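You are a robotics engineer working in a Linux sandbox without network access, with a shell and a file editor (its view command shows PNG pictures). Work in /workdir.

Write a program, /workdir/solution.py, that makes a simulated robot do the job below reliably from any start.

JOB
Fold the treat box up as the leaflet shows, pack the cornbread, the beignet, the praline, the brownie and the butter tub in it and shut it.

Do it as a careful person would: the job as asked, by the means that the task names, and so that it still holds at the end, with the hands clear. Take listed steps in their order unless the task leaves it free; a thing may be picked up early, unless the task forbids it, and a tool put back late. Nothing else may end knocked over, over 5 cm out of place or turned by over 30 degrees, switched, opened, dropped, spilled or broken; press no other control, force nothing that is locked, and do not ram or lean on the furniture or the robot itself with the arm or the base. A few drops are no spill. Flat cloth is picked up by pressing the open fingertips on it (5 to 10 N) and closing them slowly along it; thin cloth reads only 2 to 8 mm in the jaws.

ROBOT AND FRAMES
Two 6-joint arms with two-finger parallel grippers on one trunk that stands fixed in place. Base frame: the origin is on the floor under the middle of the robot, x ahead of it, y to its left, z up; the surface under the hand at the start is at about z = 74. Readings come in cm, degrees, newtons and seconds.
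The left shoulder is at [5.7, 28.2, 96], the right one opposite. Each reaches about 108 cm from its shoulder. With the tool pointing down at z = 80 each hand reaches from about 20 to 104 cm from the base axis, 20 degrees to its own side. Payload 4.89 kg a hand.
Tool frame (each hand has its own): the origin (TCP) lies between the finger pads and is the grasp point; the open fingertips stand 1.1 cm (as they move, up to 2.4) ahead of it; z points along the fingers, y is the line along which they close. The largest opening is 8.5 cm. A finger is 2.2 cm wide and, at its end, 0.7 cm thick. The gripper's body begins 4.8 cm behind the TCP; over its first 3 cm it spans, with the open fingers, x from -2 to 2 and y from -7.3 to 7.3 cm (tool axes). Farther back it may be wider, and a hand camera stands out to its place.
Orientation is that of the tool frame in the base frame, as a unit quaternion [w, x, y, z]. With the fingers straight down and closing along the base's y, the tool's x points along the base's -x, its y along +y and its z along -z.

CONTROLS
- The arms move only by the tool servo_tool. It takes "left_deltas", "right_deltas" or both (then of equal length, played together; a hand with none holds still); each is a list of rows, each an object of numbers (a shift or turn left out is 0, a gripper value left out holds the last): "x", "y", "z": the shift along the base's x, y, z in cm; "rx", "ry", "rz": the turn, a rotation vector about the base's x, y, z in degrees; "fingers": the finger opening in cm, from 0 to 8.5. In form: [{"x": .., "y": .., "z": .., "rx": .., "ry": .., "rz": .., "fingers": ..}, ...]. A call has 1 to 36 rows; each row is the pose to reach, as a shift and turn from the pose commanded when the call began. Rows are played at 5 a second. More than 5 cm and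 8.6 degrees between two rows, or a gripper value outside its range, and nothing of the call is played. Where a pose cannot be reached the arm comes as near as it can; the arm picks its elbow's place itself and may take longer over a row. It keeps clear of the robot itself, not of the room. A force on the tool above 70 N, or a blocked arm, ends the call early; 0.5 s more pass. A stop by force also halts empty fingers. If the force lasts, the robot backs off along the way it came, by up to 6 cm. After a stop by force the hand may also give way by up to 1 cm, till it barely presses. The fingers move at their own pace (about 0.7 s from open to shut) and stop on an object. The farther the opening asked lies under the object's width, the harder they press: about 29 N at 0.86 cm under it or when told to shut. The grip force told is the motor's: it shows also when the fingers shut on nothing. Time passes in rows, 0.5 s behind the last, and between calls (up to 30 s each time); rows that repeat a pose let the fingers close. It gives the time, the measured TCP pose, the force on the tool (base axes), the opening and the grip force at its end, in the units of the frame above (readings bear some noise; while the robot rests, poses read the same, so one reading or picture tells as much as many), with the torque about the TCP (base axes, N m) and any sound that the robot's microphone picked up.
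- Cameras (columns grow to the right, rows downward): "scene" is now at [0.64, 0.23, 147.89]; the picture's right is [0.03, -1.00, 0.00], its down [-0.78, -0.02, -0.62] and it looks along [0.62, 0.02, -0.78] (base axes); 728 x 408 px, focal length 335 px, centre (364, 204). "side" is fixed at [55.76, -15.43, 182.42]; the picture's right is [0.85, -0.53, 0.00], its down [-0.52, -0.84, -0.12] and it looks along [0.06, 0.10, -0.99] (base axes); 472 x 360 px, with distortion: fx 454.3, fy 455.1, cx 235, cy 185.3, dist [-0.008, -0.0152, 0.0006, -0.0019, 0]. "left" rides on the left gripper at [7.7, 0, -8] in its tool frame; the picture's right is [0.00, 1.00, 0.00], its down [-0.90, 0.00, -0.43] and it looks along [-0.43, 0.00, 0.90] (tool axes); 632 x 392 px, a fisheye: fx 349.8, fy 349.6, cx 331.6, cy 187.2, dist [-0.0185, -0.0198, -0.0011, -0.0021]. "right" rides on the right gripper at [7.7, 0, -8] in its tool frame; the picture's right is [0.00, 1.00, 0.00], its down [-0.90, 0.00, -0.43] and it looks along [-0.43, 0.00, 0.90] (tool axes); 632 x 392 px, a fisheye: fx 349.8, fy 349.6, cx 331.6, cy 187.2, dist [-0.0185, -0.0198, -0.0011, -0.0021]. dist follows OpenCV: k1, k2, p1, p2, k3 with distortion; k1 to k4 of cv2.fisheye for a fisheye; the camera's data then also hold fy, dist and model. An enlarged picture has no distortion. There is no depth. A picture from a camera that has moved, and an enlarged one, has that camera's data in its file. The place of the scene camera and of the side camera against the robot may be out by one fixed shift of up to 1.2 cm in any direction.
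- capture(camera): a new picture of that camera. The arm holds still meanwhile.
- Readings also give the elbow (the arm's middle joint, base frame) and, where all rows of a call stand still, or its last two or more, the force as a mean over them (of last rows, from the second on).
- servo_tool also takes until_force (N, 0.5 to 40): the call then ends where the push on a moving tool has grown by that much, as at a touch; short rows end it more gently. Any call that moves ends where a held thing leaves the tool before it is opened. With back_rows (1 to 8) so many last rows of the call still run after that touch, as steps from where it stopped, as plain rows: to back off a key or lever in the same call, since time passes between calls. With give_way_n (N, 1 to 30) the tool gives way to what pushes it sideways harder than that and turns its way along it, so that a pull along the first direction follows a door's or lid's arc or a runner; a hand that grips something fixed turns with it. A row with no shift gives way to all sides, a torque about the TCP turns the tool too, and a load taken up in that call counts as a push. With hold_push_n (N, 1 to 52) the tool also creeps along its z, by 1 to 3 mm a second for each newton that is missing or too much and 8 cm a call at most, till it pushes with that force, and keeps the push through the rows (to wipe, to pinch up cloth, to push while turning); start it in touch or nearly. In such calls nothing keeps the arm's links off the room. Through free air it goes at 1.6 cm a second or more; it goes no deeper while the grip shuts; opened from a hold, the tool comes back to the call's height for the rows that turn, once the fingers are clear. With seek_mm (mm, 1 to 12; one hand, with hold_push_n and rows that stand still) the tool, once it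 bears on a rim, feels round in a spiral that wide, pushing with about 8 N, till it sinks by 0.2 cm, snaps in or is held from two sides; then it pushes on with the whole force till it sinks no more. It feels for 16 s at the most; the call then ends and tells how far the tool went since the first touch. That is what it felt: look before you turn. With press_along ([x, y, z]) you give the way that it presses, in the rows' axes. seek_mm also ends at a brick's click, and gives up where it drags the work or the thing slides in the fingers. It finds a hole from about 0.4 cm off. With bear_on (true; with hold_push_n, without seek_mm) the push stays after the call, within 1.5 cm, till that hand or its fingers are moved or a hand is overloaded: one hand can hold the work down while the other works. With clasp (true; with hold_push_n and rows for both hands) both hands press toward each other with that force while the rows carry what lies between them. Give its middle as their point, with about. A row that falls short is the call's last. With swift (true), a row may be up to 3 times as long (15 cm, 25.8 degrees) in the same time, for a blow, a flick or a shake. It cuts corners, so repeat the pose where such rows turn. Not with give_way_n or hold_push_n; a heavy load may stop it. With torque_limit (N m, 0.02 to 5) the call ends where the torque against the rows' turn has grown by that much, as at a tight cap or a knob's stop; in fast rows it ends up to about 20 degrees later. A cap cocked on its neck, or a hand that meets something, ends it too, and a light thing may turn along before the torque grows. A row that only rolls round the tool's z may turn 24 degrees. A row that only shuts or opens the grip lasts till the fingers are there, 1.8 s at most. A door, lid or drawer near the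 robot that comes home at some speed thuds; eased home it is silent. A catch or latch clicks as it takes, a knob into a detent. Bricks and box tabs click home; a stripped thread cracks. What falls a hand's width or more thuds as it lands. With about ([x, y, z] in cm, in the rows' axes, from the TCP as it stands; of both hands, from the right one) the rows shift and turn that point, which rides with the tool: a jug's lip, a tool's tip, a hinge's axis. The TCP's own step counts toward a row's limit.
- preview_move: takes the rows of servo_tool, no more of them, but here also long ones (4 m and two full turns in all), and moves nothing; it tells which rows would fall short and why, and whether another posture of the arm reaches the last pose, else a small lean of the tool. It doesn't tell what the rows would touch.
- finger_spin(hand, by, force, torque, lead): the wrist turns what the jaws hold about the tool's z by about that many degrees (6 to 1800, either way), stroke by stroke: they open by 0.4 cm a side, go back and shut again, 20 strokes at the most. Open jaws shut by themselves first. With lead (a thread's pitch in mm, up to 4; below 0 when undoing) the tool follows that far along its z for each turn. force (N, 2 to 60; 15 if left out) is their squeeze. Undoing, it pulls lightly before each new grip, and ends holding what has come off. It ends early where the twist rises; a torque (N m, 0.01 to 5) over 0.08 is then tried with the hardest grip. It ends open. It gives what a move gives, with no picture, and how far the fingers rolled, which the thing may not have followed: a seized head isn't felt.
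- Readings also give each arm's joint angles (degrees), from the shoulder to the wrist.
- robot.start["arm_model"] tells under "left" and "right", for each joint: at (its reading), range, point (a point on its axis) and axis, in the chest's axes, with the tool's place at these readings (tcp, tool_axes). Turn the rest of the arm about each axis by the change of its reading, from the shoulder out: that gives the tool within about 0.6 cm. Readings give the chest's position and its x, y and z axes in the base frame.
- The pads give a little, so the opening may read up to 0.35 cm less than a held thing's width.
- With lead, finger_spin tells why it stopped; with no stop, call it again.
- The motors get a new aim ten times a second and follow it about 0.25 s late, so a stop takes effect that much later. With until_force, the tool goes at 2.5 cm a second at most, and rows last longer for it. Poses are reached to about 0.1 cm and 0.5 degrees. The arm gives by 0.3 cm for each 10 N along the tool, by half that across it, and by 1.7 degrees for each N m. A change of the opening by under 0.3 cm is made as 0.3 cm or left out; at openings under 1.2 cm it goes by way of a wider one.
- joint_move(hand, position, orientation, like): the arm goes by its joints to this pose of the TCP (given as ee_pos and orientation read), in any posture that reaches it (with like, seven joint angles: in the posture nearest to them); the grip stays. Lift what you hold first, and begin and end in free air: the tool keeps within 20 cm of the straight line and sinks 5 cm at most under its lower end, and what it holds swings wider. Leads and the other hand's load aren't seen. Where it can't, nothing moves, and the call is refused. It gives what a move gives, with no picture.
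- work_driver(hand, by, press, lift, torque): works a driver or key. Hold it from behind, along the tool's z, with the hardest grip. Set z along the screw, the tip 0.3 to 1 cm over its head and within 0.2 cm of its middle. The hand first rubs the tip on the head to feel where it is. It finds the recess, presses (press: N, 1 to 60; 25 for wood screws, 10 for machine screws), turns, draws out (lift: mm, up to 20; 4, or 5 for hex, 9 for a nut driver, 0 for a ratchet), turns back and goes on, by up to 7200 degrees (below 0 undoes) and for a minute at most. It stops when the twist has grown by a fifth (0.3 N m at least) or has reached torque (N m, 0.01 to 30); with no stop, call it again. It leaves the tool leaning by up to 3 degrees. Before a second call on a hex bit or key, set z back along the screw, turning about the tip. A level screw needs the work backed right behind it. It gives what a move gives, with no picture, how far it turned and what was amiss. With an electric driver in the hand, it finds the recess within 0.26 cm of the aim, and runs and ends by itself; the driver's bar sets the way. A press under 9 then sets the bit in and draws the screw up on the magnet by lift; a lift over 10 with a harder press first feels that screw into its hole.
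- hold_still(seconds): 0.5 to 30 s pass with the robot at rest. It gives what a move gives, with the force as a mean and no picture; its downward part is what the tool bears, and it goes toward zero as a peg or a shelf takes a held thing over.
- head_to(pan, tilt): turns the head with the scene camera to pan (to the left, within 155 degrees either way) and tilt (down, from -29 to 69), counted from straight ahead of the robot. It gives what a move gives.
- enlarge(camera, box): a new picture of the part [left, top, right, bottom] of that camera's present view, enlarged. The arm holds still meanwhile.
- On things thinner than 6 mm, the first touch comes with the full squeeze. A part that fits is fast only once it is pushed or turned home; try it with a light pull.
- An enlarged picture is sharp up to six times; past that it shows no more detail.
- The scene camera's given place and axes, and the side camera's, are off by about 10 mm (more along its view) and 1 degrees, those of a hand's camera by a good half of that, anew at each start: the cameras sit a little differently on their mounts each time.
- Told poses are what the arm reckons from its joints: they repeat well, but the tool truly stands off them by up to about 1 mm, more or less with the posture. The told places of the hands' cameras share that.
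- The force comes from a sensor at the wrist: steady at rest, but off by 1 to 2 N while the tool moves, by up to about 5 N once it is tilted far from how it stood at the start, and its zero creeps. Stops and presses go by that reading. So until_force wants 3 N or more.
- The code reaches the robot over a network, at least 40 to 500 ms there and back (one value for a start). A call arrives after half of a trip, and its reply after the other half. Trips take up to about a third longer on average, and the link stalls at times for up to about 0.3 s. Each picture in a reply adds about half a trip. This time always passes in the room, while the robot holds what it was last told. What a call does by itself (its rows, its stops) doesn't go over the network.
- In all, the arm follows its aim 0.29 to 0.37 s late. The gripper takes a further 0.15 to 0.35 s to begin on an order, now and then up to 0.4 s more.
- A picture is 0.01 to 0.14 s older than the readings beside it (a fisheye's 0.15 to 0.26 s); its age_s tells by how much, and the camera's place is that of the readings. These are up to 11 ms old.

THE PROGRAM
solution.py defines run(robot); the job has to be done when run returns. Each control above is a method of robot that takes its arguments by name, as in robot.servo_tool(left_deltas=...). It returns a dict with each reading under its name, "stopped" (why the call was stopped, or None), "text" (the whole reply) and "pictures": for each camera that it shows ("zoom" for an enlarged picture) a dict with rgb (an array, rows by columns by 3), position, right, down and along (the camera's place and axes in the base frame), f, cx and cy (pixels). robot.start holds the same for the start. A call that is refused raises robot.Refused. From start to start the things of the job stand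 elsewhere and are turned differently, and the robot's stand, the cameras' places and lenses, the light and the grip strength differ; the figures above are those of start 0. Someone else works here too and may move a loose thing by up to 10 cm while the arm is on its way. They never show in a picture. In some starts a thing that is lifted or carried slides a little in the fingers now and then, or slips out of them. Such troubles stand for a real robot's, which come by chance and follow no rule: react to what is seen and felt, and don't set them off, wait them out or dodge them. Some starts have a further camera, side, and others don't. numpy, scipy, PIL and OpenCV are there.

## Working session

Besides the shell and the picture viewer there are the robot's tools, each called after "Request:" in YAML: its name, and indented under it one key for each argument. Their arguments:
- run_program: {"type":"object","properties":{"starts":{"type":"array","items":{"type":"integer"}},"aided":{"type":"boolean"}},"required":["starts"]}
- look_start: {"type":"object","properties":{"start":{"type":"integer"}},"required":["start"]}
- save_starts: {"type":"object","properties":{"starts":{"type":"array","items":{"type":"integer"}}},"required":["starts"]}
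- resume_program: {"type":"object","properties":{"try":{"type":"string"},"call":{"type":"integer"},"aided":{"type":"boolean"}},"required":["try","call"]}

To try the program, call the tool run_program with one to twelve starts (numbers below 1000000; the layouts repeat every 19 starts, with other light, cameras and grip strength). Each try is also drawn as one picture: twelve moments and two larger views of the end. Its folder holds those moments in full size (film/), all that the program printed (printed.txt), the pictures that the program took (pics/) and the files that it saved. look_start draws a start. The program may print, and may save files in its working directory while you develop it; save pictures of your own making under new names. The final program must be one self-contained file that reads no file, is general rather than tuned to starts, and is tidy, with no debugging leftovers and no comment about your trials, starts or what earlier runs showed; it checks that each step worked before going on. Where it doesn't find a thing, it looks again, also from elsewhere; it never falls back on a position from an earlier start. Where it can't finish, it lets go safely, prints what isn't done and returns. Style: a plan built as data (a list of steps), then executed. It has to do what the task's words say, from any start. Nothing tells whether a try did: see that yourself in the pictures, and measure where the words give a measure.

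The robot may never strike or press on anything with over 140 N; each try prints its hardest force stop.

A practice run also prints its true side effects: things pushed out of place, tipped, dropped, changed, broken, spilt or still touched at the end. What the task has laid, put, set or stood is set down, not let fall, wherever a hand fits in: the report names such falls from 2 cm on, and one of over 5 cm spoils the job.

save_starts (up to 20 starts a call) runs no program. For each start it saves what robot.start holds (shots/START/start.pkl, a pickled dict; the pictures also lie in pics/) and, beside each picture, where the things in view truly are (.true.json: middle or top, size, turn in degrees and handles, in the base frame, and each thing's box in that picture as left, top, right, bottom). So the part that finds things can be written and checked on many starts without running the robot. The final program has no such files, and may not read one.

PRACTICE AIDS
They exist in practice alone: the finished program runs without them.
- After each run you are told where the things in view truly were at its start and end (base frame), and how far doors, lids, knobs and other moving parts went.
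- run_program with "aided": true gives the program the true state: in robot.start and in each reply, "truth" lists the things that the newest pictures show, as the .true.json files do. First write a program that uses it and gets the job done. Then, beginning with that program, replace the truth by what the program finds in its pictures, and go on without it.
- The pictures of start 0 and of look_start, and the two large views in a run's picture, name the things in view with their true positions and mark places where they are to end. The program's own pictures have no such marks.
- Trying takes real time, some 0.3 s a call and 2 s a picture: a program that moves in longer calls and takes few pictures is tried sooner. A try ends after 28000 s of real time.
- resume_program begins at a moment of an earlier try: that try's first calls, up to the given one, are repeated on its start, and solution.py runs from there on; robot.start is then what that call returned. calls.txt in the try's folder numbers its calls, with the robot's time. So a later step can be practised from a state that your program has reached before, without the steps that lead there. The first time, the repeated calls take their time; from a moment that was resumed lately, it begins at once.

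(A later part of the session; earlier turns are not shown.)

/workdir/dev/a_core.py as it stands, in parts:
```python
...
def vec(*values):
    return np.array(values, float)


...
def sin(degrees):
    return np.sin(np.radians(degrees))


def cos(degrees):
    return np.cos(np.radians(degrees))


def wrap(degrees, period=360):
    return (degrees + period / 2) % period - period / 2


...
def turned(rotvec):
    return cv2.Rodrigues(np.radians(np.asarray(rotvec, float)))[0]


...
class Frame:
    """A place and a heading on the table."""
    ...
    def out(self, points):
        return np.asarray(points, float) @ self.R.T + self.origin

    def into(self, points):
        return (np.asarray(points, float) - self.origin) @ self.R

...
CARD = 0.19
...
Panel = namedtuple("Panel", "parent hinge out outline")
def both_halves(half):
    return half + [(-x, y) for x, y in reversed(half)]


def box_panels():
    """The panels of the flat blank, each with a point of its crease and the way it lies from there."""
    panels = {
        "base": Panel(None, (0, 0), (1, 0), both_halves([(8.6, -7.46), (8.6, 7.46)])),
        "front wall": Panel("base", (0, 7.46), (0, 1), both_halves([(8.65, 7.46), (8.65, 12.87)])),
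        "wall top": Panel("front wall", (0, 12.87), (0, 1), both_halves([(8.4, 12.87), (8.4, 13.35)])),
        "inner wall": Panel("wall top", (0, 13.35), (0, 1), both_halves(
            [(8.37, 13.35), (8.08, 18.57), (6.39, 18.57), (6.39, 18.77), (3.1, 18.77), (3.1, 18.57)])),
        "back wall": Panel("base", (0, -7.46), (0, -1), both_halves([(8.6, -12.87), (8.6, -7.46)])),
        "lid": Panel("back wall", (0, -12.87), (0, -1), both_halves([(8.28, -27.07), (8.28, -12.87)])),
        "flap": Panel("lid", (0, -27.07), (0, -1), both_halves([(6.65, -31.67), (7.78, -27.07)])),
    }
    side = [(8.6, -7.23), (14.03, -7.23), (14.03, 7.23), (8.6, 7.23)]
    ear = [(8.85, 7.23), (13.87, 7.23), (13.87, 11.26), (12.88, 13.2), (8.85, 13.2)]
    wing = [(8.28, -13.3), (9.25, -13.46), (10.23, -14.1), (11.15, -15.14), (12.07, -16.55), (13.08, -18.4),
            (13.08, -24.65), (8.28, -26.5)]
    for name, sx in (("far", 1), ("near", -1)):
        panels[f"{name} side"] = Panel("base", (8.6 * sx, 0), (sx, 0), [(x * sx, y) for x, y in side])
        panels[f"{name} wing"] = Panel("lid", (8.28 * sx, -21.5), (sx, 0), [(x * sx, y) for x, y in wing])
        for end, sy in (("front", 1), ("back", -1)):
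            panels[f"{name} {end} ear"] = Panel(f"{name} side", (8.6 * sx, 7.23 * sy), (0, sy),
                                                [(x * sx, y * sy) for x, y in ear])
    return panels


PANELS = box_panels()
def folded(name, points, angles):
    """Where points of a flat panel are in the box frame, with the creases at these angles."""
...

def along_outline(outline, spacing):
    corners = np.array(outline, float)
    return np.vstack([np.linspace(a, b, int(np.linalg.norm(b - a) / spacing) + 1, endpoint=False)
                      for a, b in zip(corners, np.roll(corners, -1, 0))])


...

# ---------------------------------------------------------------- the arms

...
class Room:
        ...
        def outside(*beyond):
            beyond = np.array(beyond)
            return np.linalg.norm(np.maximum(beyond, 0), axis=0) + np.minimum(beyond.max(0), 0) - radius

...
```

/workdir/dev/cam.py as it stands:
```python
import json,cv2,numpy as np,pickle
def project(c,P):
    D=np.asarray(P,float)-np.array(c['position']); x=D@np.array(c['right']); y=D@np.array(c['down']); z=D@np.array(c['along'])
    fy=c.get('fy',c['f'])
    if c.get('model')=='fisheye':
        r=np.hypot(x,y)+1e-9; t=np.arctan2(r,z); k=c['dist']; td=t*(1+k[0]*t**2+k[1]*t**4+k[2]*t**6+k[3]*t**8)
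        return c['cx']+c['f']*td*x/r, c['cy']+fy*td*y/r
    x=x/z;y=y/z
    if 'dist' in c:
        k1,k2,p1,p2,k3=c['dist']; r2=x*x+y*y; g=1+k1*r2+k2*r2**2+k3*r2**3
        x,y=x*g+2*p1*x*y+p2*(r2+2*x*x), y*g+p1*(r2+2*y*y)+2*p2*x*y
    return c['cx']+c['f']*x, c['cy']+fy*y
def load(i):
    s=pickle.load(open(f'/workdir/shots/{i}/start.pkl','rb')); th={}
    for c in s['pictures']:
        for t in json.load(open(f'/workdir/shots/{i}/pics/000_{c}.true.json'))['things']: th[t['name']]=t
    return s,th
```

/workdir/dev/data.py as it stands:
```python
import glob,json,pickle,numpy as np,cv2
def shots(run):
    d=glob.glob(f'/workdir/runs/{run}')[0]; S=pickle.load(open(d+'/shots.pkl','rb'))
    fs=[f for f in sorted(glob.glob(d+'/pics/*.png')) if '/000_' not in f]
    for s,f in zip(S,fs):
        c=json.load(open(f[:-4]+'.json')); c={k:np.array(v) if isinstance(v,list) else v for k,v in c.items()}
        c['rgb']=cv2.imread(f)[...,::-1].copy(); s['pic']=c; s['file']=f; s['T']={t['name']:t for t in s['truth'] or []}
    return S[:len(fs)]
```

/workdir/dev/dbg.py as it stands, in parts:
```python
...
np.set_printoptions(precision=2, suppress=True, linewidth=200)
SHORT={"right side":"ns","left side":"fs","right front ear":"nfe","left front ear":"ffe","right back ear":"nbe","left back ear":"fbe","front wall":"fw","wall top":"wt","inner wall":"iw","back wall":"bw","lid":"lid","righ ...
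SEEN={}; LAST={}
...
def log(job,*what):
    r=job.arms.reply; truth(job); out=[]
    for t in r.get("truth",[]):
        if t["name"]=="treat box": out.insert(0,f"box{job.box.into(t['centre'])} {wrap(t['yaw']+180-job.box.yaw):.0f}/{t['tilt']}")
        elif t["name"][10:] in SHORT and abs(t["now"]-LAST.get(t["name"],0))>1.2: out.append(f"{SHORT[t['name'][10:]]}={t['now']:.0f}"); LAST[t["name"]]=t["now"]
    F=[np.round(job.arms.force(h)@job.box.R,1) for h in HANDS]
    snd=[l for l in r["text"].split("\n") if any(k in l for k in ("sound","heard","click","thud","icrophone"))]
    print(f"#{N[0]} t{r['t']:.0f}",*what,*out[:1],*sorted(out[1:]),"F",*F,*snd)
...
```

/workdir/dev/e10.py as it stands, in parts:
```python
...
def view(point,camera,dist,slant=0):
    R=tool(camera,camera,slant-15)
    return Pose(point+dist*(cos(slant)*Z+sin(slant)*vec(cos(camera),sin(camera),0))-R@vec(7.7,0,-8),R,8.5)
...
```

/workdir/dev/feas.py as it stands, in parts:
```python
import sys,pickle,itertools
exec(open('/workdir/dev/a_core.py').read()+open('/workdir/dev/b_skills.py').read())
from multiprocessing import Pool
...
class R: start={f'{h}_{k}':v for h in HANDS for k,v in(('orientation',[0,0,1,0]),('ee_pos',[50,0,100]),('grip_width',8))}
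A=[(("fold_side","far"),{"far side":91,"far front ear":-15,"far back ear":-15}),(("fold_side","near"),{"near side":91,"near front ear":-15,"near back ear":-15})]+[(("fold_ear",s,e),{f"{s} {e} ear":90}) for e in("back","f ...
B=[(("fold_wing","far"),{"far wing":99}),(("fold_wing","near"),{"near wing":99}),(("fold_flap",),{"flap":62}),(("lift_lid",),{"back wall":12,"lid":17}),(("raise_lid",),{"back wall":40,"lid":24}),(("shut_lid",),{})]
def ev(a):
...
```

```bash
cd /workdir; mkdir -p src; python3 - <<'E'
s=open('dev/a_core.py').read()
a=s.index("# ---------------------------------------------------------------- the arms")
head,arms=s[:a],s[a:]
head=head.replace('''        "inner wall": Panel("wall top", (0, 13.35), (0, 1), both_halves(
            [(8.37, 13.35), (8.08, 18.57), (6.39, 18.57), (6.39, 18.77), (3.1, 18.77), (3.1, 18.57)])),
''','''        "inner wall": Panel("wall top", (0, 13.35), (0, 1), both_halves([(8.37, 13.35), (8.08, 18.57)])),
''').replace('''    for name, sx in (("far", 1), ("near", -1)):
''','''    tab = [(3.1, 18.57), (6.39, 18.57), (6.39, 18.77), (3.1, 18.77)]
    for name, sx in (("far", 1), ("near", -1)):
        panels[f"{name} tab"] = Panel("inner wall", (0, 18.57), (0, 1), [(x * sx, y) for x, y in tab])
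''').replace('''def along_outline(''','''def card_faces(angles):
    """Both faces of every panel, as convex polygons in the box frame."""
    faces = []
    for name, panel in PANELS.items():
        faces += np.split(folded(name, [(*corner, z) for z in (0, CARD) for corner in panel.outline], angles), 2)
    return faces


def along_outline(''')
open('src/a_model.py','w').write(head.rstrip('\n')+'\n')
open('src/b_arms.py','w').write('\n\n'+arms)
E
cat > src/c_vision.py <<'E'


# ---------------------------------------------------------------- seeing

COLOUR_AXES = vec((1, 0, -1), (-0.5, 1, -0.5), (1 / 3, 1 / 3, 1 / 3)).T.astype(np.float32)


def grown(mask, pixels):
    """A mask widened by so many pixels, or narrowed if they are below 0."""
    disc = cv2.getStructuringElement(cv2.MORPH_ELLIPSE, (2 * abs(pixels) + 1,) * 2)
    return (cv2.dilate if pixels > 0 else cv2.erode)(mask.astype(np.uint8), disc) > 0


class Camera:
    """What is learnt about a camera: its shift and turn on its mount, and the colour that it gives the table."""

    def __init__(self):
        self.mount = np.zeros(6)
        self.table_colour = None


class Picture:
    """A picture whose colours are told as warmth, greenness and lightness beyond those of the blue table."""

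    def __init__(self, data, camera):
        self.data, self.camera = data, camera
        self.focal, self.centre = vec(data["f"], data.get("fy", data["f"])), vec(data["cx"], data["cy"])
        colour = np.log(cv2.GaussianBlur(data["rgb"].astype(np.float32), (0, 0), 0.8) + 4) @ COLOUR_AXES
        if camera.table_colour is None:
            blueness = cv2.blur(-colour[..., 0] - 3 * colour[..., 1], (9, 9))
            camera.table_colour = np.median(colour[blueness > np.percentile(blueness, 97) - 0.15], axis=0)
        self.colour = colour - camera.table_colour
        warm, green = self.colour[..., 0], self.colour[..., 1]
        self.warm = warm > 0.5
        self.blue = (warm < 0.3) & (green < 0.14)
        self.teal = (warm < 0.35) & (green > 0.18)
        self.card = (warm > 0.76) & (warm < 1.25) & (green > 0.02) & (green < 0.22)

    def place(self, mount=None):
        """Where the camera truly was, and its axes."""
        mount = self.camera.mount if mount is None else mount
        axes = np.column_stack([self.data[name] for name in ("right", "down", "along")])
        return self.data["position"] + axes @ mount[:3], axes @ turned(mount[3:])

    def stretch(self, angle):
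        """How far from the centre the lens puts a ray, in focal lengths for each radian that it is off the axis."""
        if self.data.get("model") == "fisheye":
            return np.polyval([*self.data["dist"][::-1], 1], angle ** 2)
        return np.tan(angle) / angle

    def sample(self, values, points):
        """The values of a map over the picture at a grid of points in the room; 0 where these are out of view."""
        eye, axes = self.place()
        local = (points - eye) @ axes
        aside = np.linalg.norm(local[..., :2], axis=-1, keepdims=True) + 1e-9
        angle = np.minimum(np.arctan2(aside, local[..., 2:]), 1.2)
        pixels = self.centre + self.focal * local[..., :2] / aside * angle * self.stretch(angle)
        return cv2.remap(values.astype(np.float32), pixels.astype(np.float32), None, cv2.INTER_LINEAR)

    def rays(self, mask, most=600):
        """Directions, in the camera's axes, of the pixels of a mask."""
        pixels = np.argwhere(mask)[:, ::-1]
        offsets = (pixels[::len(pixels) // most + 1] - self.centre) / self.focal
        aside = np.linalg.norm(offsets, axis=1, keepdims=True) + 1e-9
        angle = np.arctan(aside)
        for _ in range(12):
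            angle = (angle + aside / self.stretch(angle)) / 2
        return np.c_[offsets / aside * np.sin(angle), np.cos(angle)]

    def border(self, region, inside, outside):
        """Rays to the border of a region where it has the one colour just inside and the other just outside."""
        solid = grown(grown(inside, -1), 4) & grown(grown(outside, -2), 6)
        return self.rays(region & ~grown(region, -1) & solid)

    def on_level(self, rays, height):
        """The points where rays meet a level plane."""
        eye, axes = self.place()
        ways = rays @ axes.T
        return eye + ways * (height - eye[2]) / np.minimum(ways[:, 2:], -0.01)

    def misfit(self, rays, frame, faces, mount=None):
        """How far each ray passes outside the joint outline of convex polygons; below 0 it passes inside."""
        eye, axes = self.place(mount)
        eye, counts = frame.into(eye), [len(face) for face in faces]
        spokes = np.vstack(faces) - eye
        firsts = np.cumsum([0] + counts[:-1])
        following = np.arange(1, len(spokes) + 1)
        following[firsts + counts - 1] = firsts
        normals = np.cross(spokes, spokes[following])
        inward = np.sum(normals * np.repeat(np.add.reduceat(spokes, firsts), counts, axis=0), axis=1)
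        normals /= (np.linalg.norm(normals, axis=1) * np.where(inward > 0, -1, 1))[:, None]
        beyond = np.maximum.reduceat(normals @ (rays @ axes.T @ frame.R).T, firsts)
        return beyond.min(0) * np.linalg.norm(spokes.mean(0))


def grid(frame, reach, cell):
    """A square grid of points round a frame's origin: its columns go along x, its rows along y."""
    steps = np.arange(-round(reach / cell), round(reach / cell) + 1) * cell
    return frame.out(np.stack(np.meshgrid(steps, steps, [0]), -1)[:, :, 0])


def search(picture, votes, faces, around, reach, turns, cell=0.5, ring=2.0, allowed=None):
    """The frame near another in which the polygons cover most votes for them and are ringed by most against."""
    half = int((max(np.linalg.norm(face[:, :2], axis=1).max() for face in faces) + ring) / cell) + 1
    points = grid(around, reach + half * cell, cell)
    seen = picture.sample(votes, points)
    if allowed is not None:
        seen *= allowed(points)
    found = []
    for turn in turns:
        shape = np.zeros((2 * half + 1,) * 2, np.uint8)
        for face in faces:
            cv2.fillConvexPoly(shape, np.round((face @ turned(turn * Z).T)[:, :2] / cell + half).astype(np.int32), 1)
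        scores = cv2.matchTemplate(seen, np.float32(2.0 * shape - grown(shape, round(ring / cell))), cv2.TM_CCORR)
        _, score, _, (column, row) = cv2.minMaxLoc(scores)
        found.append((score * cell ** 2, turn, row + half, column + half))
    score, turn, row, column = max(found)
    return Frame(points[row, column], around.yaw + turn), score


def settle(misfit, start, spread, scales=(0.6, 0.2, 0.07)):
    """The values, within about their spread of the start, that leave the least misfit; stray points count little."""
    change = np.zeros(len(start))
    for scale in scales:
        change = least_squares(lambda c: np.r_[misfit(start + c * spread), 0.1 * c], change, loss="cauchy",
                               f_scale=scale, ftol=1e-3, max_nfev=15).x
    return start + change * spread


def moved(frame, change):
    """A frame shifted along its own x and y and turned."""
    return Frame(frame.out((change[0], change[1], 0)), frame.yaw + change[2])


def refine(picture, rays, faces, frame, scales=(0.6, 0.2, 0.07)):
    """The frame near this one in which the outline of the polygons meets the rays best."""
    return moved(frame, settle(lambda change: picture.misfit(rays, moved(frame, change), faces),
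                               np.zeros(3), vec(1, 1, 5), scales))
E
cat > /tmp/t2.py <<'E'
import sys,pickle,time; sys.path.insert(0,'dev')
for f in ('a_model','b_arms','c_vision'): exec(open(f'src/{f}.py').read())
from cam import load
np.set_printoptions(precision=2,suppress=True,linewidth=200)
L=pickle.load(open('dev/layouts.pkl','rb'))
ROOM=[vec((0,-70,0),(0,18,0),(-10,18,0),(-10,-70,0)),vec((22.4,-21.2,0),(22.4,21.2,0),(39,21.2,26.5),(39,-21.2,26.5)),vec((22.4,-21.2,0),(39,-21.2,26.5),(39,-21.2,0))]
def d(F,G): return f"{G.into(F.origin)[:2]} {wrap(F.yaw-G.yaw):5.1f}"
for i in range(19):
    s,th=load(i); t=time.time(); P=Picture(s['pictures']['scene'],Camera())
    T,sc=search(P,1.0-2*P.blue,ROOM,Frame((35,15,74),0),45,range(-60,61,3),cell=1.0,ring=7)
    T0=Frame(*L[i]['table']); o=f"{i:2d} {P.camera.table_colour} room {d(T,T0)} {sc:.0f}"
    rays=P.border(P.warm,P.warm&~P.teal,P.blue)
    T=refine(P,rays,ROOM,T,(1.5,0.5)); o+=f" -> {d(T,T0)}"
    def on(p): q=T.into(p); return (q[...,0]>0)&(q[...,0]<42)
    B,sc=search(P,P.card*1.0-P.blue,card_faces({}),Frame(T.out((20,-40,0)),T.yaw),30,range(0,360,5),cell=0.8,allowed=on)
    B0=Frame(*L[i]['box']); o+=f" box {d(B,B0)} {sc:.0f}"
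    B=refine(P,P.border(P.warm,P.card,P.blue),card_faces({}),B); o+=f" -> {d(B,B0)}"
    print(o,round(time.time()-t,1))
E
OMP_NUM_THREADS=1 python3 /tmp/t2.py
```

```text
 0 [-0.6  -0.05  4.06] room [ 17.01 -12.45]   0.0 595 -> [  4.56 -11.03]  19.8 box [ 5.78 -2.5 ]   1.8 515 -> [ 4.39 -2.28]   0.4 0.3
 1 [-0.56 -0.02  3.81] room [ -2.58 -50.42]   1.0 846 -> [ -1.45 -38.24]  -2.2 box [  0.99 -14.43] 176.8 1234 -> [  1.78 -14.63] 178.3 0.3
 2 [-0.55 -0.05  3.98] room [ 23.1 -40.5]   0.0 654 -> [ 8.59 -1.69]   6.1 box [0.31 0.83]   3.1 602 -> [-0.02  1.27]   1.2 0.3
 3 [-0.31 -0.1   3.76] room [ -1.9 -50.5]   0.0 768 -> [  8.77 -38.16] -20.1 box [  1.16 -13.43] 179.9 1255 -> [  0.62 -13.37] -178.3 0.3
 4 [-0.58 -0.05  3.92] room [ -1.21 -34.83]  -1.0 758 -> [-0.18 -3.5 ]  -0.8 box [1.61 0.02]   1.2 1353 -> [0.9  0.77]   0.1 0.3
 5 [-0.46 -0.06  4.22] room [  0.1 -50.5]   0.0 1143 -> [  0.2  -46.15]  -0.0 box [  3.27 -13.65] 177.0 1268 -> [  2.69 -13.15] -177.9 0.3
 6 [-0.55 -0.04  4.07] room [18.49 -5.04]  13.0 465 -> [21.35 -1.49]   7.9 box [44.82 19.88] -156.1 291 -> [ 6.   11.92] 178.5 0.3
 7 [-0.56 -0.04  4.17] room [  0.1 -38.5]   0.0 770 -> [ 0.35 -3.13]   0.1 box [ 2.77 -1.01]   2.1 1258 -> [ 2.18 -2.22]  -0.2 0.3
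 8 [-0.63 -0.05  4.31] room [ -6.9 -55.5]  21.0 999 -> [-24.85 -31.27]  27.5 box [-0.19 -0.55]   2.5 1228 -> [0.19 0.44]   0.2 0.3
 9 [-0.69 -0.04  4.44] room [ -6. -45.]   0.0 1262 -> [ -5.88 -39.72]   0.1 box [  0.65 -13.04] -179.9 1288 -> [  0.61 -12.58] -177.8 0.3
10 [-0.67 -0.06  4.12] room [ -5.9 -38.5] -24.0 697 -> [ -1.08 -32.46] -20.8 box [ -0.44 -13.7 ] 176.2 1082 -> [  0.   -14.34] 177.2 0.3
11 [-0.56 -0.04  4.32] room [ -2.47 -49.41]  -1.0 718 -> [  6.15 -31.43] -26.1 box [  0.42 -13.54] 178.9 1248 -> [  0.51 -13.61] -177.0 0.3
12 [-0.62 -0.05  4.15] room [ -0.99 -52.48]   5.0 660 -> [ 10.87 -38.88] -17.1 box [  1.56 -12.74] 179.9 1179 -> [  0.24 -13.44] 179.5 0.3
13 [-0.68 -0.04  4.32] room [ -6.1 -38.4] -27.0 825 -> [  4.47 -29.42] -52.9 box [ -6.38 -13.83] 145.1 884 -> [ -1.36 -11.97] 176.0 0.3
14 [-0.9  -0.    4.17] room [ -7.9 -32.5] -33.0 691 -> [-12.08 -12.28] -60.7 box [-20.11 -10.22] 133.3 533 -> [ -1.6  -11.82] 179.3 0.3
15 [-0.61 -0.05  4.39] room [ -0.9 -50.5]   0.0 946 -> [ -1.15 -30.91] -16.8 box [  2.11 -10.46] -178.8 1073 -> [  2.11 -11.48] -176.1 0.3
16 [-0.6  -0.05  4.02] room [ -1.9 -47.5]   0.0 835 -> [ -0.37 -41.21]   0.0 box [  0.28 -11.84] -177.0 1261 -> [  0.23 -11.78] -177.2 0.3
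17 [-0.64 -0.06  4.  ] room [ -9.05 -54.72]  13.0 788 -> [-22.89 -35.81]  30.3 box [-1.21 -2.36]  -0.7 1365 -> [-1.58 -1.25]  -1.0 0.3
18 [-0.47 -0.07  3.9 ] room [ -5.21 -39.96] -17.0 831 -> [ -2.67 -30.71] -17.0 box [  0.02 -12.02] 178.0 1216 -> [  0.12 -11.78] 176.0 0.3
```

```bash
cd /workdir; sed -i 's/T,sc=search(P,1.0-2\*P.blue,ROOM/T,sc=search(P,1.0-2*(P.blue|P.teal|P.card),ROOM/; s/rays=P.border(P.warm,P.warm&~P.teal,P.blue)/rays=P.border(~P.blue,~P.blue\&~P.teal\&~P.card,P.blue)/' /tmp/t2.py; cat >> /tmp/t2.py <<'E'
    if i in (0,3,6,8,13,14):
        im=np.dstack([P.blue*255,P.teal*255,P.card*255]).astype('u1'); IM=globals().get('IM',[])+[cv2.resize(np.hstack([P.data['rgb'][...,::-1],im]),None,fx=.5,fy=.5)]
cv2.imwrite('/tmp/a.png',np.vstack([np.hstack(IM[k:k+2]) for k in (0,2,4)]))
E
OMP_NUM_THREADS=1 python3 /tmp/t2.py
```

```text
 0 [-0.6  -0.05  4.06] room [20.54 43.42] -45.0 1612 -> [ 8.12 16.91]  18.0 box [-11.98  61.95] -135.0 535 -> [-17.57  48.01] -126.0 0.3
 1 [-0.56 -0.02  3.81] room [-0.01 -5.49]  -2.0 1034 -> [-0.15 -1.14]  -1.8 box [ 1.31 -2.29]  -2.8 1315 -> [ 0.61 -1.67]   0.2 0.3
 2 [-0.55 -0.05  3.98] room [-3.9 31.5]   0.0 1322 -> [-1.06  1.31]   0.6 box [-0.16  1.45]   2.6 1106 -> [-0.02  1.27]   1.2 0.3
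 3 [-0.31 -0.1   3.76] room [-0.9 -6.5]   0.0 941 -> [-0.   -2.41]   0.0 box [ 0.7  -0.94]   0.0 1431 -> [ 0.6  -0.44]  -0.6 0.3
 4 [-0.58 -0.05  3.92] room [14.61 11.91]   2.0 1023 -> [ -1.37 -10.16]  -7.3 box [ 1.27 -0.04]  -0.3 1323 -> [0.9  0.78]   0.0 0.3
 5 [-0.46 -0.06  4.22] room [-30.9  -9.5]   0.0 1376 -> [-41.44   0.1 ] -32.7 box [-39.04  15.87] 164.3 920 -> [-24.12   6.57] -157.1 0.3
 6 [-0.55 -0.04  4.07] room [14.21 10.89]   4.0 1028 -> [-8.78 -0.99]   2.2 box [0.71 0.37]  -1.8 1313 -> [0.38 0.66]  -0.7 0.3
 7 [-0.56 -0.04  4.17] room [16.1 10.5]   3.0 973 -> [-1.95 -2.15]  -2.5 box [ 2.88 -2.05]  -0.5 1281 -> [ 2.17 -2.43]  -0.1 0.3
 8 [-0.63 -0.05  4.31] room [-2.9 -5.5]   0.0 1090 -> [-0.31  2.94]  -6.0 box [ 0.77 -0.62]  -1.0 1356 -> [0.19 0.44]   0.2 0.3
 9 [-0.69 -0.04  4.44] room [ 18. -38.]   6.0 888 -> [ 15.54 -27.12] -11.9 box [1.41 0.22]  -1.9 1112 -> [ 0.49 -0.84]  -0.1 0.3
10 [-0.67 -0.06  4.12] room [32.1 24.5]   3.0 1212 -> [ 15.32 -25.06] -27.6 box [ 0.24 -1.43]  -0.6 1137 -> [ 0.34 -1.44]  -0.4 0.3
11 [-0.56 -0.04  4.32] room [-1.73 -7.41]  -1.0 1155 -> [-1.94 -4.16]   6.1 box [-0.05 -1.58]   1.1 1411 -> [ 0.17 -1.01]   0.8 0.3
12 [-0.62 -0.05  4.15] room [-0.49 -9.44]   2.0 947 -> [ 0.99 -6.97]   1.8 box [ 1.63 -0.15]  -1.2 1316 -> [ 1.21 -0.43]   0.3 0.3
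13 [-0.68 -0.04  4.32] room [42.9 18.6]  -9.0 1545 -> [  8.26 -33.71] -63.1 box [ -8.31 -14.09] 134.9 851 -> [-5.23 -9.48] 154.8 0.3
14 [-0.9  -0.    4.17] room [ 23.1 -40.5]   6.0 945 -> [-6.13 -4.77] -12.5 box [-0.89  0.73]   1.5 1243 -> [-0.59  0.94]  -0.6 0.3
15 [-0.61 -0.05  4.39] room [-1.9 -5.5]   3.0 1212 -> [-0.67 -3.84]   1.2 box [1.81 1.24]  -0.8 1385 -> [1.64 1.44]   1.4 0.2
16 [-0.6  -0.05  4.02] room [-2.9 -6.5]   0.0 1366 -> [-0.71  3.22]  -4.4 box [0.52 0.49]  -1.4 1344 -> [-0.    0.51]   0.2 0.3
17 [-0.64 -0.06  4.  ] room [35.41 34.06]  -2.0 1168 -> [-11.31  12.58]  57.5 box [ 2.07 76.79] -103.5 711 -> [-10.76  55.75] -169.9 0.3
18 [-0.47 -0.07  3.9 ] room [-9.57 37.98]  10.0 902 -> [-0.8   0.28]   0.3 box [0.95 0.44]   0.3 1372 -> [0.26 0.76]  -0.8 0.3
```

View /tmp/a.png

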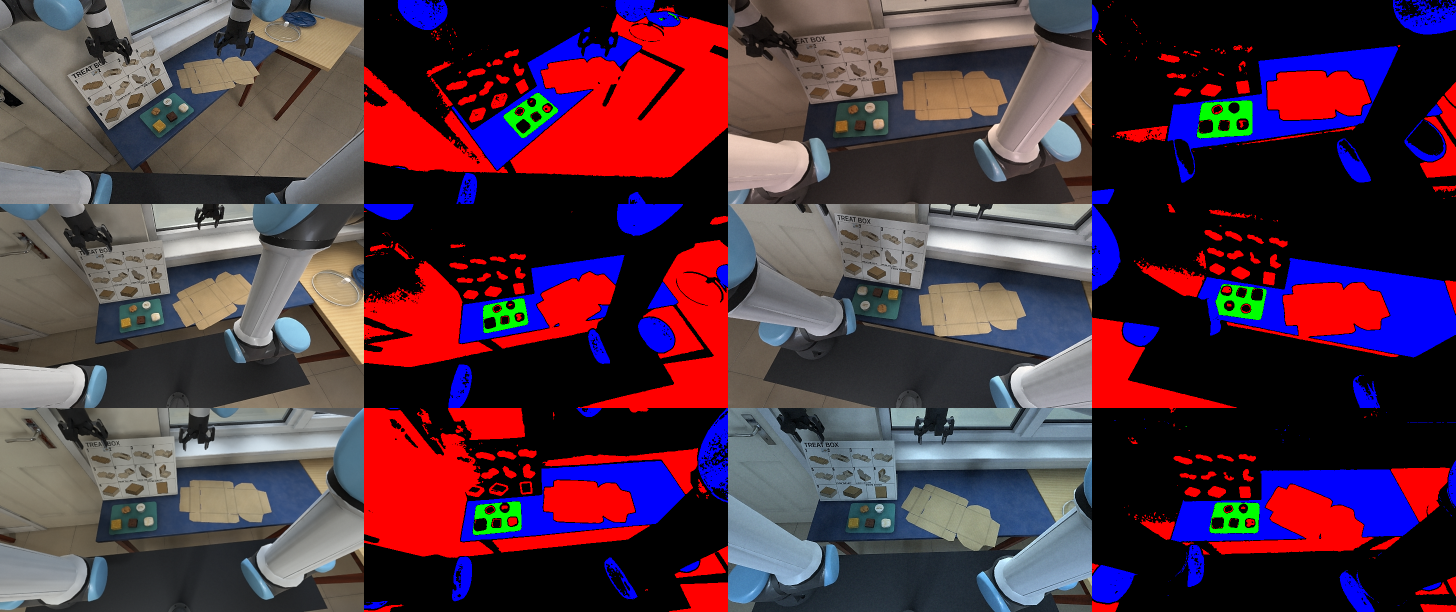

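```bash
cd /workdir; python3 - <<'E'
s=open('src/c_vision.py').read()
s=s.replace('''    return moved(frame, settle(lambda change''','''    rays = rays[np.abs(picture.misfit(rays, frame, faces)) < 4 * scales[0]]
    return moved(frame, settle(lambda change''')
open('src/c_vision.py','w').write(s)
E
sed -i 's/T,sc=search(P,1.0-2\*(P.blue|P.teal|P.card),ROOM/T,sc=search(P,-1.0*(P.blue|P.teal),ROOM/; s/ring=7/ring=12/; s/rays=P.border(~P.blue,~P.blue&~P.teal&~P.card,P.blue)/rays=P.border(P.colour[...,0]>0.3,P.colour[...,0]>0.35,P.blue)/; s/(1.5,0.5)/(1.0,0.4)/; s/range(0,360,5)/range(-90,90,4)/' /tmp/t2.py; OMP_NUM_THREADS=1 python3 /tmp/t2.py
```

```text
 0 [-0.6  -0.05  4.06] room [ 22.67 -30.83]   0.0 1225 -> [ 24.04 -32.64]   1.6 box [ 5.84 -2.63]  -0.4 275 -> [ 4.39 -2.28]   0.4 0.3
 1 [-0.56 -0.02  3.81] room [  5.67 -14.69]  22.0 1515 -> [  4.66 -11.76]  20.4 box [ 2.03 -4.16]   0.4 833 -> [ 0.64 -4.32]   0.4 0.3
 2 [-0.55 -0.05  3.98] room [  4.1 -18.5]  30.0 1440 -> [  3.06 -13.83]  27.7 box [0.62 1.  ]   2.7 354 -> [-0.01  1.26]   1.2 0.2
 3 [-0.31 -0.1   3.76] room [ 24.1 -42.5]   0.0 1291 -> [ 23.14 -41.6 ]   0.8 box [ 2.33 -9.67] -16.2 326 -> [ 0.07 -9.61] -14.6 0.3
 4 [-0.58 -0.05  3.92] room [ 0.33 -3.85]  -4.0 1363 -> [ 0.05 -3.53]  -1.0 box [1.62 0.74]   1.0 1348 -> [0.9  0.78]   0.1 0.3
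 5 [-0.46 -0.06  4.22] room [ -2.9 -50.5]   3.0 1566 -> [  0.53 -49.39]  -0.1 box [ 12.   -75.08] -88.1 751 -> [ 11.2  -76.71] -91.2 0.3
 6 [-0.55 -0.04  4.07] room [ 23.15 -42.96]  -2.0 1277 -> [ 22.2  -42.26]  -1.1 box [ -4.9  -72.89] -26.1 335 -> [ -7.21 -71.77] -25.6 0.2
 7 [-0.56 -0.04  4.17] room [ 1.1 -7.5]  -6.0 1422 -> [ 0.62 -8.84]  -0.1 box [ 3.16 -1.95]  -1.1 1264 -> [ 2.18 -2.43]  -0.1 0.2
 8 [-0.63 -0.05  4.31] room [ 22.1 -23.5]   9.0 1587 -> [ 22.79 -21.44]   3.2 box [ 0.71 -0.93]   2.2 392 -> [ 0.15 -0.59]   0.3 0.2
 9 [-0.69 -0.04  4.44] room [-10. -50.]   6.0 1679 -> [ -9.89 -50.32]   8.7 box [  2.45 -15.07] 109.7 617 -> [  3.79 -15.36] 113.7 0.2
10 [-0.67 -0.06  4.12] room [ 23.1 -45.5]  -3.0 1371 -> [ 22.13 -44.66]  -2.5 box [ 2.62 -9.76] -14.5 192 -> [ 0.35 -7.88]  -2.0 0.3
11 [-0.56 -0.04  4.32] room [-0.73 -7.43]  -1.0 1387 -> [-0.09 -4.72]  -0.9 box [ 0.21 -1.4 ]  -0.9 1400 -> [ 0.18 -0.98]   0.8 0.2
12 [-0.62 -0.05  4.15] room [ 24.79 -45.58]   2.0 1375 -> [ 24.49 -44.81]   1.3 box [ 2.1  -9.87] -14.7 320 -> [ 1.73 -9.61] -19.2 0.2
13 [-0.68 -0.04  4.32] room [ 22.9 -24.4]   6.0 1542 -> [ 23.58 -21.4 ]  -2.6 box [2.67 0.55]  -0.6 447 -> [0.99 1.1 ]  -0.6 0.2
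14 [-0.9  -0.    4.17] room [ 21.1 -19.5]   6.0 1496 -> [ 22.67 -19.03]   1.3 box [0.01 1.05]   0.3 236 -> [-0.58  0.95]  -0.7 0.2
15 [-0.61 -0.05  4.39] room [0.1 2.5]   0.0 1520 -> [-0.59  1.7 ]   1.0 box [1.77 1.09]  -0.0 1391 -> [1.64 1.42]   1.4 0.2
16 [-0.6  -0.05  4.02] room [-0.9 -8.5]   0.0 1466 -> [-0.16 -6.94]  -0.2 box [0.17 0.93]   0.8 1435 -> [0.   0.51]   0.2 0.2
17 [-0.64 -0.06  4.  ] room [ 21.8  -46.18]   1.0 1573 -> [ 21.39 -46.11]  -0.1 box [ 19.16 -68.49]  65.9 639 -> [ 18.36 -67.  ]  53.4 0.2
18 [-0.47 -0.07  3.9 ] room [ -7.24 -37.99] -20.0 1356 -> [ -7.47 -35.26] -23.9 box [ -0.55 -13.18]  -4.9 767 -> [  0.06 -12.25]  -4.0 0.2
```

```bash
cd /workdir; python3 - <<'E'
s=open('/tmp/t2.py').read()
s=s.replace("def d(F,G)","TOP=[vec((0,-96,0),(0,23,0),(22.4,23,0),(22.4,-96,0)),vec((22.4,-96,0),(22.4,-22,0),(42,-24,0),(42,-96,0))]\ndef d(F,G)")
s=s.replace("search(P,-1.0*(P.blue|P.teal),ROOM","search(P,P.blue|P.teal,TOP").replace("ring=12","ring=5")
open('/tmp/t2.py','w').write(s)
E
OMP_NUM_THREADS=1 python3 /tmp/t2.py
```

```text
 0 [-0.6  -0.05  4.06] room [0.75 0.99]   3.0 1968 -> [-0.28 -1.37]   0.2 box [ 5.19 -2.67]   2.2 1255 -> [ 4.39 -2.26]   0.5 0.3
 1 [-0.56 -0.02  3.81] room [ 1.16 -0.52]   1.0 2059 -> [-0.05 -0.13]  -1.9 box [ 1.44 -2.13]  -1.9 1335 -> [ 0.62 -1.68]   0.1 0.2
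 2 [-0.55 -0.05  3.98] room [-0.9  0.5]   3.0 2297 -> [-0.97  0.75]   1.6 box [-0.21  1.08]   0.6 1123 -> [-0.01  1.26]   1.2 0.2
 3 [-0.31 -0.1   3.76] room [ 0.1 -0.5]   3.0 1979 -> [-0.03 -2.22]  -0.0 box [ 0.62 -0.77]  -1.0 1392 -> [ 0.6  -0.44]  -0.6 0.3
 4 [-0.58 -0.05  3.92] room [0.49 5.15]   2.0 1738 -> [0.32 6.73]  -1.0 box [1.71 0.6 ]   1.0 1348 -> [0.9  0.78]   0.1 0.3
 5 [-0.46 -0.06  4.22] room [  1.1 -10.5]   0.0 2198 -> [ 0.6 -9.7]  -0.1 box [ 3.19 -1.22]  -0.1 1405 -> [ 2.49 -1.14]  -0.3 0.3
 6 [-0.55 -0.04  4.07] room [0.31 4.65]   1.0 1840 -> [-0.57  3.49]  -0.1 box [ 0.76 -0.04]  -1.1 1318 -> [0.39 0.65]  -0.7 0.3
 7 [-0.56 -0.04  4.17] room [ 2.1 -1.5]   3.0 1885 -> [ 0.64 -0.96]   0.2 box [ 3.35 -1.9 ]  -0.8 1264 -> [ 2.18 -2.43]  -0.1 0.2
 8 [-0.63 -0.05  4.31] room [-0.9 -9.5]   3.0 2231 -> [-0.4  -7.22]  -0.0 box [0.64 0.11]  -1.0 1400 -> [ 0.15 -0.58]   0.3 0.3
 9 [-0.69 -0.04  4.44] room [-5. -7.]   0.0 2448 -> [-5.73 -5.01]   0.1 box [ 0.72 -0.31]   1.1 1389 -> [ 0.5  -0.82]  -0.1 0.3
10 [-0.67 -0.06  4.12] room [ 0.1 -2.5]   3.0 2054 -> [-0.6  -1.13]  -0.4 box [ 0.65 -1.09]  -0.4 1224 -> [ 0.35 -1.44]  -0.3 0.3
11 [-0.56 -0.04  4.32] room [-0.61 -0.43]   2.0 2007 -> [-0.08 -0.66]  -0.7 box [ 0.32 -1.29]  -0.7 1418 -> [ 0.18 -0.98]   0.8 0.3
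12 [-0.62 -0.05  4.15] room [1.16 0.62]   2.0 1931 -> [ 0.9  -1.53]   1.8 box [ 0.93 -0.35]   1.8 1323 -> [ 1.21 -0.43]   0.3 0.3
13 [-0.68 -0.04  4.32] room [ 0.9 -9.4]   0.0 2277 -> [-0.62 -8.65]  -0.6 box [ 1.44 -0.06]  -2.6 1388 -> [0.99 1.1 ]  -0.6 0.3
14 [-0.9  -0.    4.17] room [ 0.1 -5.5]   0.0 2507 -> [-0.87 -4.35]  -0.2 box [-0.37  1.26]  -1.2 1277 -> [-0.58  0.95]  -0.7 0.2
15 [-0.61 -0.05  4.39] room [-0.9  1.5]   3.0 2237 -> [-0.6   1.67]   1.0 box [1.78 1.07]   0.0 1391 -> [1.64 1.42]   1.4 0.2
16 [-0.6  -0.05  4.02] room [ 0.1 -7.5]   0.0 2276 -> [-0.16 -6.66]  -0.2 box [0.08 1.19]   0.8 1425 -> [0.   0.51]   0.2 0.2
17 [-0.64 -0.06  4.  ] room [-0.99 -0.58]   1.0 2303 -> [-2.06 -1.14]   0.3 box [-1.38 -2.3 ]  -1.7 1397 -> [-1.57 -1.67]  -0.7 0.2
18 [-0.47 -0.07  3.9 ] room [0.09 0.14]   4.0 2112 -> [-0.66  0.53]  -0.0 box [0.8  0.52]  -1.0 1380 -> [0.27 0.76]  -0.7 0.2
```

```bash
cd /workdir; python3 - <<'E'
s=open('/tmp/t2.py').read()
s=s.replace('''    T=refine(P,rays,ROOM,T,(1.0,0.4));''','''    T=refine(P,rays,ROOM,T,(1.0,0.4))
    T=min((moved(T,(0,k,0)) for k in range(-20,21)),key=lambda F:np.minimum(np.abs(P.misfit(rays,F,ROOM)),1.5).sum())
    T=refine(P,rays,ROOM,T,(0.6,0.4));''')
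s=s.replace('''    print(o,round''','''    BOARD=[vec(*both_halves([(8.5,-12),(8.5,12)]))]; BOARD=[np.c_[BOARD[0],[0.8]*4]]
    D,sc=search(P,P.teal*1.0-P.blue,BOARD,Frame(T.out((12,0,0)),T.yaw),25,range(-90,90,4),cell=0.8)
    D0=Frame(*L[i]['board']); D=refine(P,P.border(P.colour[...,1]>0.16,P.teal,P.blue),BOARD,D); o=o[:2]+o[o.index('->'):o.index('box')]+f" board {d(D,D0)} {sc:.0f}"
    print(o,round''')
open('/tmp/t2.py','w').write(s)
E
OMP_NUM_THREADS=1 python3 /tmp/t2.py
```

```text
 0-> [-0.28 -2.92]   0.2  board [ 1.66 -2.99]   0.1 365 0.3
 1-> [-0.03 -0.01]  -1.9  board [ 1.17 -0.12]   0.5 359 0.3
 2-> [-0.95  0.78]   1.5  board [-0.8   1.39]   0.2 393 0.3
 3-> [-0.01 -2.29]  -0.2  board [ 0.19 -0.46]  -0.6 392 0.3
 4-> [0.36 6.93]  -1.1  board [0.31 0.65]  -0.1 370 0.3
 5-> [ 0.69 -0.48]  -0.2  board [ 2.08 -0.49]  -0.0 348 0.3
 6-> [-0.55  0.48]  -0.3  board [0.52 0.62]  -1.5 401 0.3
 7-> [0.61 4.1 ]   0.1  board [ 1.17 -0.74]   0.4 337 0.3
 8-> [-0.43 -0.07]   0.0  board [ 0.3  -0.52] -179.9 374 0.3
 9-> [-5.68  2.87]  -0.0  board [-0.13  0.32]   0.5 370 0.3
10-> [-0.58 -0.99]  -0.5  board [-0.36 -1.27]  -0.4 421 0.3
11-> [-0.06 -0.61]  -0.8  board [-0.02 -1.07]   0.5 409 0.3
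12-> [  1.17 -11.86]   2.0  board [ 0.88 -0.76]   0.3 409 0.3
13-> [-0.4   0.95]  -0.8  board [1.1  1.01]  -0.3 337 0.3
14-> [-0.87 -4.23]  -0.2  board [-0.4   1.12]   1.0 383 0.3
15-> [-0.59  1.69]   1.0  board [-0.05  2.01]   1.1 371 0.3
16-> [-0.06  1.15]  -0.3  board [-0.02  1.17]   0.3 403 0.3
17-> [-2.11 -7.16]   0.3  board [-1.63 -0.7 ]  -1.0 369 0.3
18-> [-0.63  0.64]  -0.2  board [0.52 0.83]  -0.9 375 0.3
```

```bash
cd /workdir; sed -i 's/vec((0,-70,0),(0,18,0),(-10,18,0),(-10,-70,0))/vec((0,-130,0),(0,60,0),(-10,60,0),(-10,-130,0))/; s/,vec((22.4,-21.2,0),(39,-21.2,26.5),(39,-21.2,0))\]/]/' /tmp/t2.py;  OMP_NUM_THREADS=1 python3 /tmp/t2.py | cut -c1-28 | paste - - -
```

```text
 0-> [-0.22 -2.88]   0.1  bo	 1-> [0.04 0.11]  -2.0  boar	 2-> [-0.82  0.54]   2.0  bo
 3-> [-0.11 -1.33]   0.1  bo	 4-> [0.22 1.07]  -1.0  boar	 5-> [ 0.72 -0.46]  -0.2  bo
 6-> [-0.55  0.52]  -0.2  bo	 7-> [ 0.61 -1.2 ]   0.3  bo	 8-> [-0.35  0.2 ]  -0.1  bo
 9-> [-5.66  2.5 ]  -0.0  bo	10-> [-0.62 -1.14]  -0.4  bo	11-> [-0.05 -0.56]  -0.8  bo
12-> [ 0.83 -1.59]   1.9  bo	13-> [-0.38  0.74]  -0.8  bo	14-> [-0.87  0.98]  -0.1  bo
15-> [-0.54  1.86]   0.9  bo	16-> [-0.07  1.1 ]  -0.3  bo	17-> [-2.09 -1.32]   0.3  bo
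18-> [-0.62  0.58]  -0.2  bo		
```

```bash
cd /workdir; cat > /tmp/t3.py <<'E'
import sys,pickle,time; sys.path.insert(0,'dev')
for f in ('a_model','b_arms','c_vision'): exec(open(f'src/{f}.py').read())
from data import *
np.set_printoptions(precision=2,suppress=True,linewidth=200)
def true_box(T):
    A=[];B=[]
    for n,t in T.items():
        k=n[10:].replace('left','far').replace('right','near').replace('lid wing','wing').replace('lid flap','flap')
        if k in PANELS and 'pivot' in t and abs(t['now'])<1 and k in("far side","near side","front wall","back wall","lid","flap","wall top","inner wall"): A.append(PANELS[k].hinge); B.append(t['pivot'][:2])
    A=np.array(A);B=np.array(B); a=(A-A.mean(0))@(1,1j); b=(B-B.mean(0))@(1,1j); yaw=np.degrees(np.angle((b*a.conj()).sum()))
    return Frame((*(B.mean(0)-(turned(yaw*Z)[:2,:2]@A.mean(0))),74),yaw)
def d(F,G): return f"{G.into(F.origin)[:2]} {wrap(F.yaw-G.yaw):5.2f}"
OUT={}
for st in (0,2,5,8,12,14):
    S=shots(f'047_start{st}'); T={}
    for s in S[:9]: T.update(s['T'])
    B0=true_box(T); t=time.time()
    cams={k:Camera() for k in ('right','left','scene')}; pics=[Picture(S[i]['pic'],cams[S[i]['cam']]) for i in (0,2,3,4,6,7,8)]
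    faces=card_faces({})
    P=pics[0]; B,sc=search(P,P.card*1.0-P.blue,faces,moved(B0,(3,-2,2)),8,range(-8,9,2)); B=refine(P,P.border(P.warm,P.card,P.blue),faces,B)
    rays=[P.border(P.warm,P.card,P.blue,) for P in pics]; rays=[r[np.abs(P.misfit(r,B,faces))<4] for r,P in zip(rays,pics)]
    order=list(cams.values())
    def mis(x): 
        F=moved(B,x); return np.concatenate([P.misfit(r,F,faces,x[3:].reshape(3,6)[order.index(P.camera)]) for r,P in zip(rays,pics)])
    x=settle(mis,np.zeros(21),np.r_[1,1,2,[0.6]*12,[1.5]*3,[1]*3],(1.0,0.3,0.07)); F=moved(B,x)
    for c,m in zip(order,x[3:].reshape(3,6)): c.mount=m
    print(st,'first',d(B,B0),'joint',d(F,B0),round(time.time()-t,1),'s',*x[3:].reshape(3,6))
    for r,P in zip(rays,pics):
        m=P.misfit(r,F,faces); k=np.abs(m)<0.2; print(f"    {len(r)} in {k.mean():.2f} mean {m[k].mean():.3f} sd {m[k].std():.3f}",d(refine(P,r,faces,F),F),end=' |')
    print(); OUT[st]={k:(c.mount,c.table_colour) for k,c in cams.items()}
pickle.dump(OUT,open('/tmp/mounts.pkl','wb'))
E
OMP_NUM_THREADS=1 python3 /tmp/t3.py | cut -c1-400
```

```text
0 first [-0.3  -0.08] -0.54 joint [ 0.03 -0.08] -0.35 1.1 s [-0.11 -0.   -0.3  -0.49  0.26 -0.25] [-0.25  0.35 -0.12  0.23 -0.26 -0.07] [-0.85  2.9   0.57 -0.22 -0.3   0.48]
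    431 in 0.95 mean 0.006 sd 0.046 [ 0.01 -0.04]  0.05 |    385 in 0.88 mean 0.001 sd 0.056 [ 0.02 -0.07] -0.05 |    390 in 0.96 mean -0.024 sd 0.049 [-0.01 -0.1 ]  0.13 |    377 in 0.91 mean -0.000 sd 0.047 [0.01 0.02]  0.02 |    387 in 0.94 mean -0.002 sd 0.045 [-0.01  0.04]  0.01 |    380 in 0.94 mean 0.001 sd 0.048 [0.01 0.03] -0.01 |    168 in 0.89 mean -0.005 sd 0.089 [-0. -0.]  0.00 |
2 first [ 0.65 -0.47]  0.00 joint [0.13 0.1 ]  0.33 1.0 s [-0.01 -0.42 -0.03 -0.09  0.89 -0.27] [-0.07 -0.3   0.34  0.37  0.27 -0.29] [ 0.66 -0.48  0.77  0.04  0.33  0.32]
    463 in 0.94 mean -0.011 sd 0.048 [-0.01 -0.01] -0.01 |    359 in 0.93 mean 0.001 sd 0.062 [ 0.02 -0.05] -0.01 |    377 in 0.83 mean -0.021 sd 0.043 [-0.   -0.03]  0.05 |    334 in 0.90 mean -0.004 sd 0.046 [0.   0.02] -0.04 |    387 in 0.96 mean -0.005 sd 0.046 [-0.01  0.02]  0.03 |    476 in 0.91 mean -0.002 sd 0.046 [0.01 0.01] -0.00 |    174 in 0.74 mean 0.004 sd 0.079 [-0. -0.]  0.00 |
5 first [-0.05 -0.06]  0.13 joint [-0.04 -0.06] -0.50 1.2 s [ 0.19  0.09  0.33  0.12 -0.23  0.78] [-0.67  0.56  0.49  0.45 -0.61  0.84] [-0.29  0.8   0.84 -0.68  0.03  0.29]
    491 in 1.00 mean -0.009 sd 0.047 [-0.02  0.01] -0.04 |    459 in 0.91 mean -0.021 sd 0.061 [ 0.01 -0.05]  0.02 |    451 in 0.98 mean -0.008 sd 0.040 [ 0.01 -0.  ]  0.03 |    354 in 0.80 mean -0.001 sd 0.046 [0.01 0.02]  0.02 |    466 in 0.93 mean -0.001 sd 0.032 [-0.    0.01]  0.03 |    367 in 1.00 mean -0.006 sd 0.037 [-0. -0.] -0.03 |    231 in 0.97 mean -0.003 sd 0.089 [-0.  0.]  0.00 |
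8 first [ 0.21 -0.04]  0.08 joint [-0.03  0.2 ]  0.08 1.2 s [ 0.56  0.09 -0.19  0.34 -0.25  0.09] [-0.25 -0.01  0.55  0.57 -0.35  0.09] [ 1.42  0.77  0.78  0.39 -0.77  0.26]
    453 in 0.94 mean -0.002 sd 0.061 [-0.02  0.04] -0.05 |    459 in 0.93 mean -0.024 sd 0.062 [-0.01  0.07] -0.00 |    489 in 0.83 mean -0.007 sd 0.073 [0.03 0.11]  0.11 |    430 in 0.85 mean -0.018 sd 0.043 [-0.   -0.02] -0.03 |    503 in 0.92 mean -0.002 sd 0.051 [ 0.01 -0.03] -0.00 |    520 in 1.00 mean -0.013 sd 0.061 [-0.01 -0.02]  0.03 |    280 in 0.86 mean -0.009 sd 0.072 [ 0. -0.]  0.00 |
12 first [-0.34 -0.09] -0.14 joint [-0.09 -0.08] -0.24 1.0 s [0.05 0.51 0.76 0.08 0.07 0.  ] [ 0.15 -0.18 -0.29  0.38  0.18  0.13] [ 0.    1.67 -1.85  0.49 -0.34  0.09]
    413 in 1.00 mean -0.000 sd 0.046 [-0.   -0.02] -0.10 |    442 in 0.93 mean -0.013 sd 0.071 [ 0.01 -0.05]  0.01 |    470 in 0.93 mean -0.021 sd 0.044 [ 0.   -0.02]  0.13 |    546 in 0.84 mean -0.019 sd 0.059 [0.03 0.02]  0.08 |    367 in 0.93 mean -0.002 sd 0.059 [-0.02  0.06]  0.02 |    408 in 1.00 mean -0.006 sd 0.046 [-0.01 -0.  ] -0.08 |    229 in 0.85 mean 0.003 sd 0.078 [0. 0.]  0.01 |
14 first [-0.17 -0.6 ] -0.43 joint [-0.13 -0.03] -0.78 1.1 s [ 0.28  0.54  0.28  0.   -0.14  0.45] [0.12 0.04 0.46 0.43 0.7  1.17] [-0.27  0.79  1.04  0.53  1.02  0.11]
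    345 in 0.99 mean -0.017 sd 0.038 [ 0.   -0.01] -0.12 |    367 in 0.93 mean 0.013 sd 0.046 [-0.    0.03]  0.02 |    485 in 1.00 mean -0.001 sd 0.032 [0.01 0.02]  0.07 |    376 in 0.95 mean 0.002 sd 0.038 [-0. -0.]  0.08 |    382 in 1.00 mean -0.012 sd 0.040 [ 0.01 -0.02]  0.04 |    313 in 1.00 mean 0.000 sd 0.041 [ 0.   -0.01] -0.08 |    192 in 0.84 mean -0.001 sd 0.074 [ 0. -0.]  0.00 |
```

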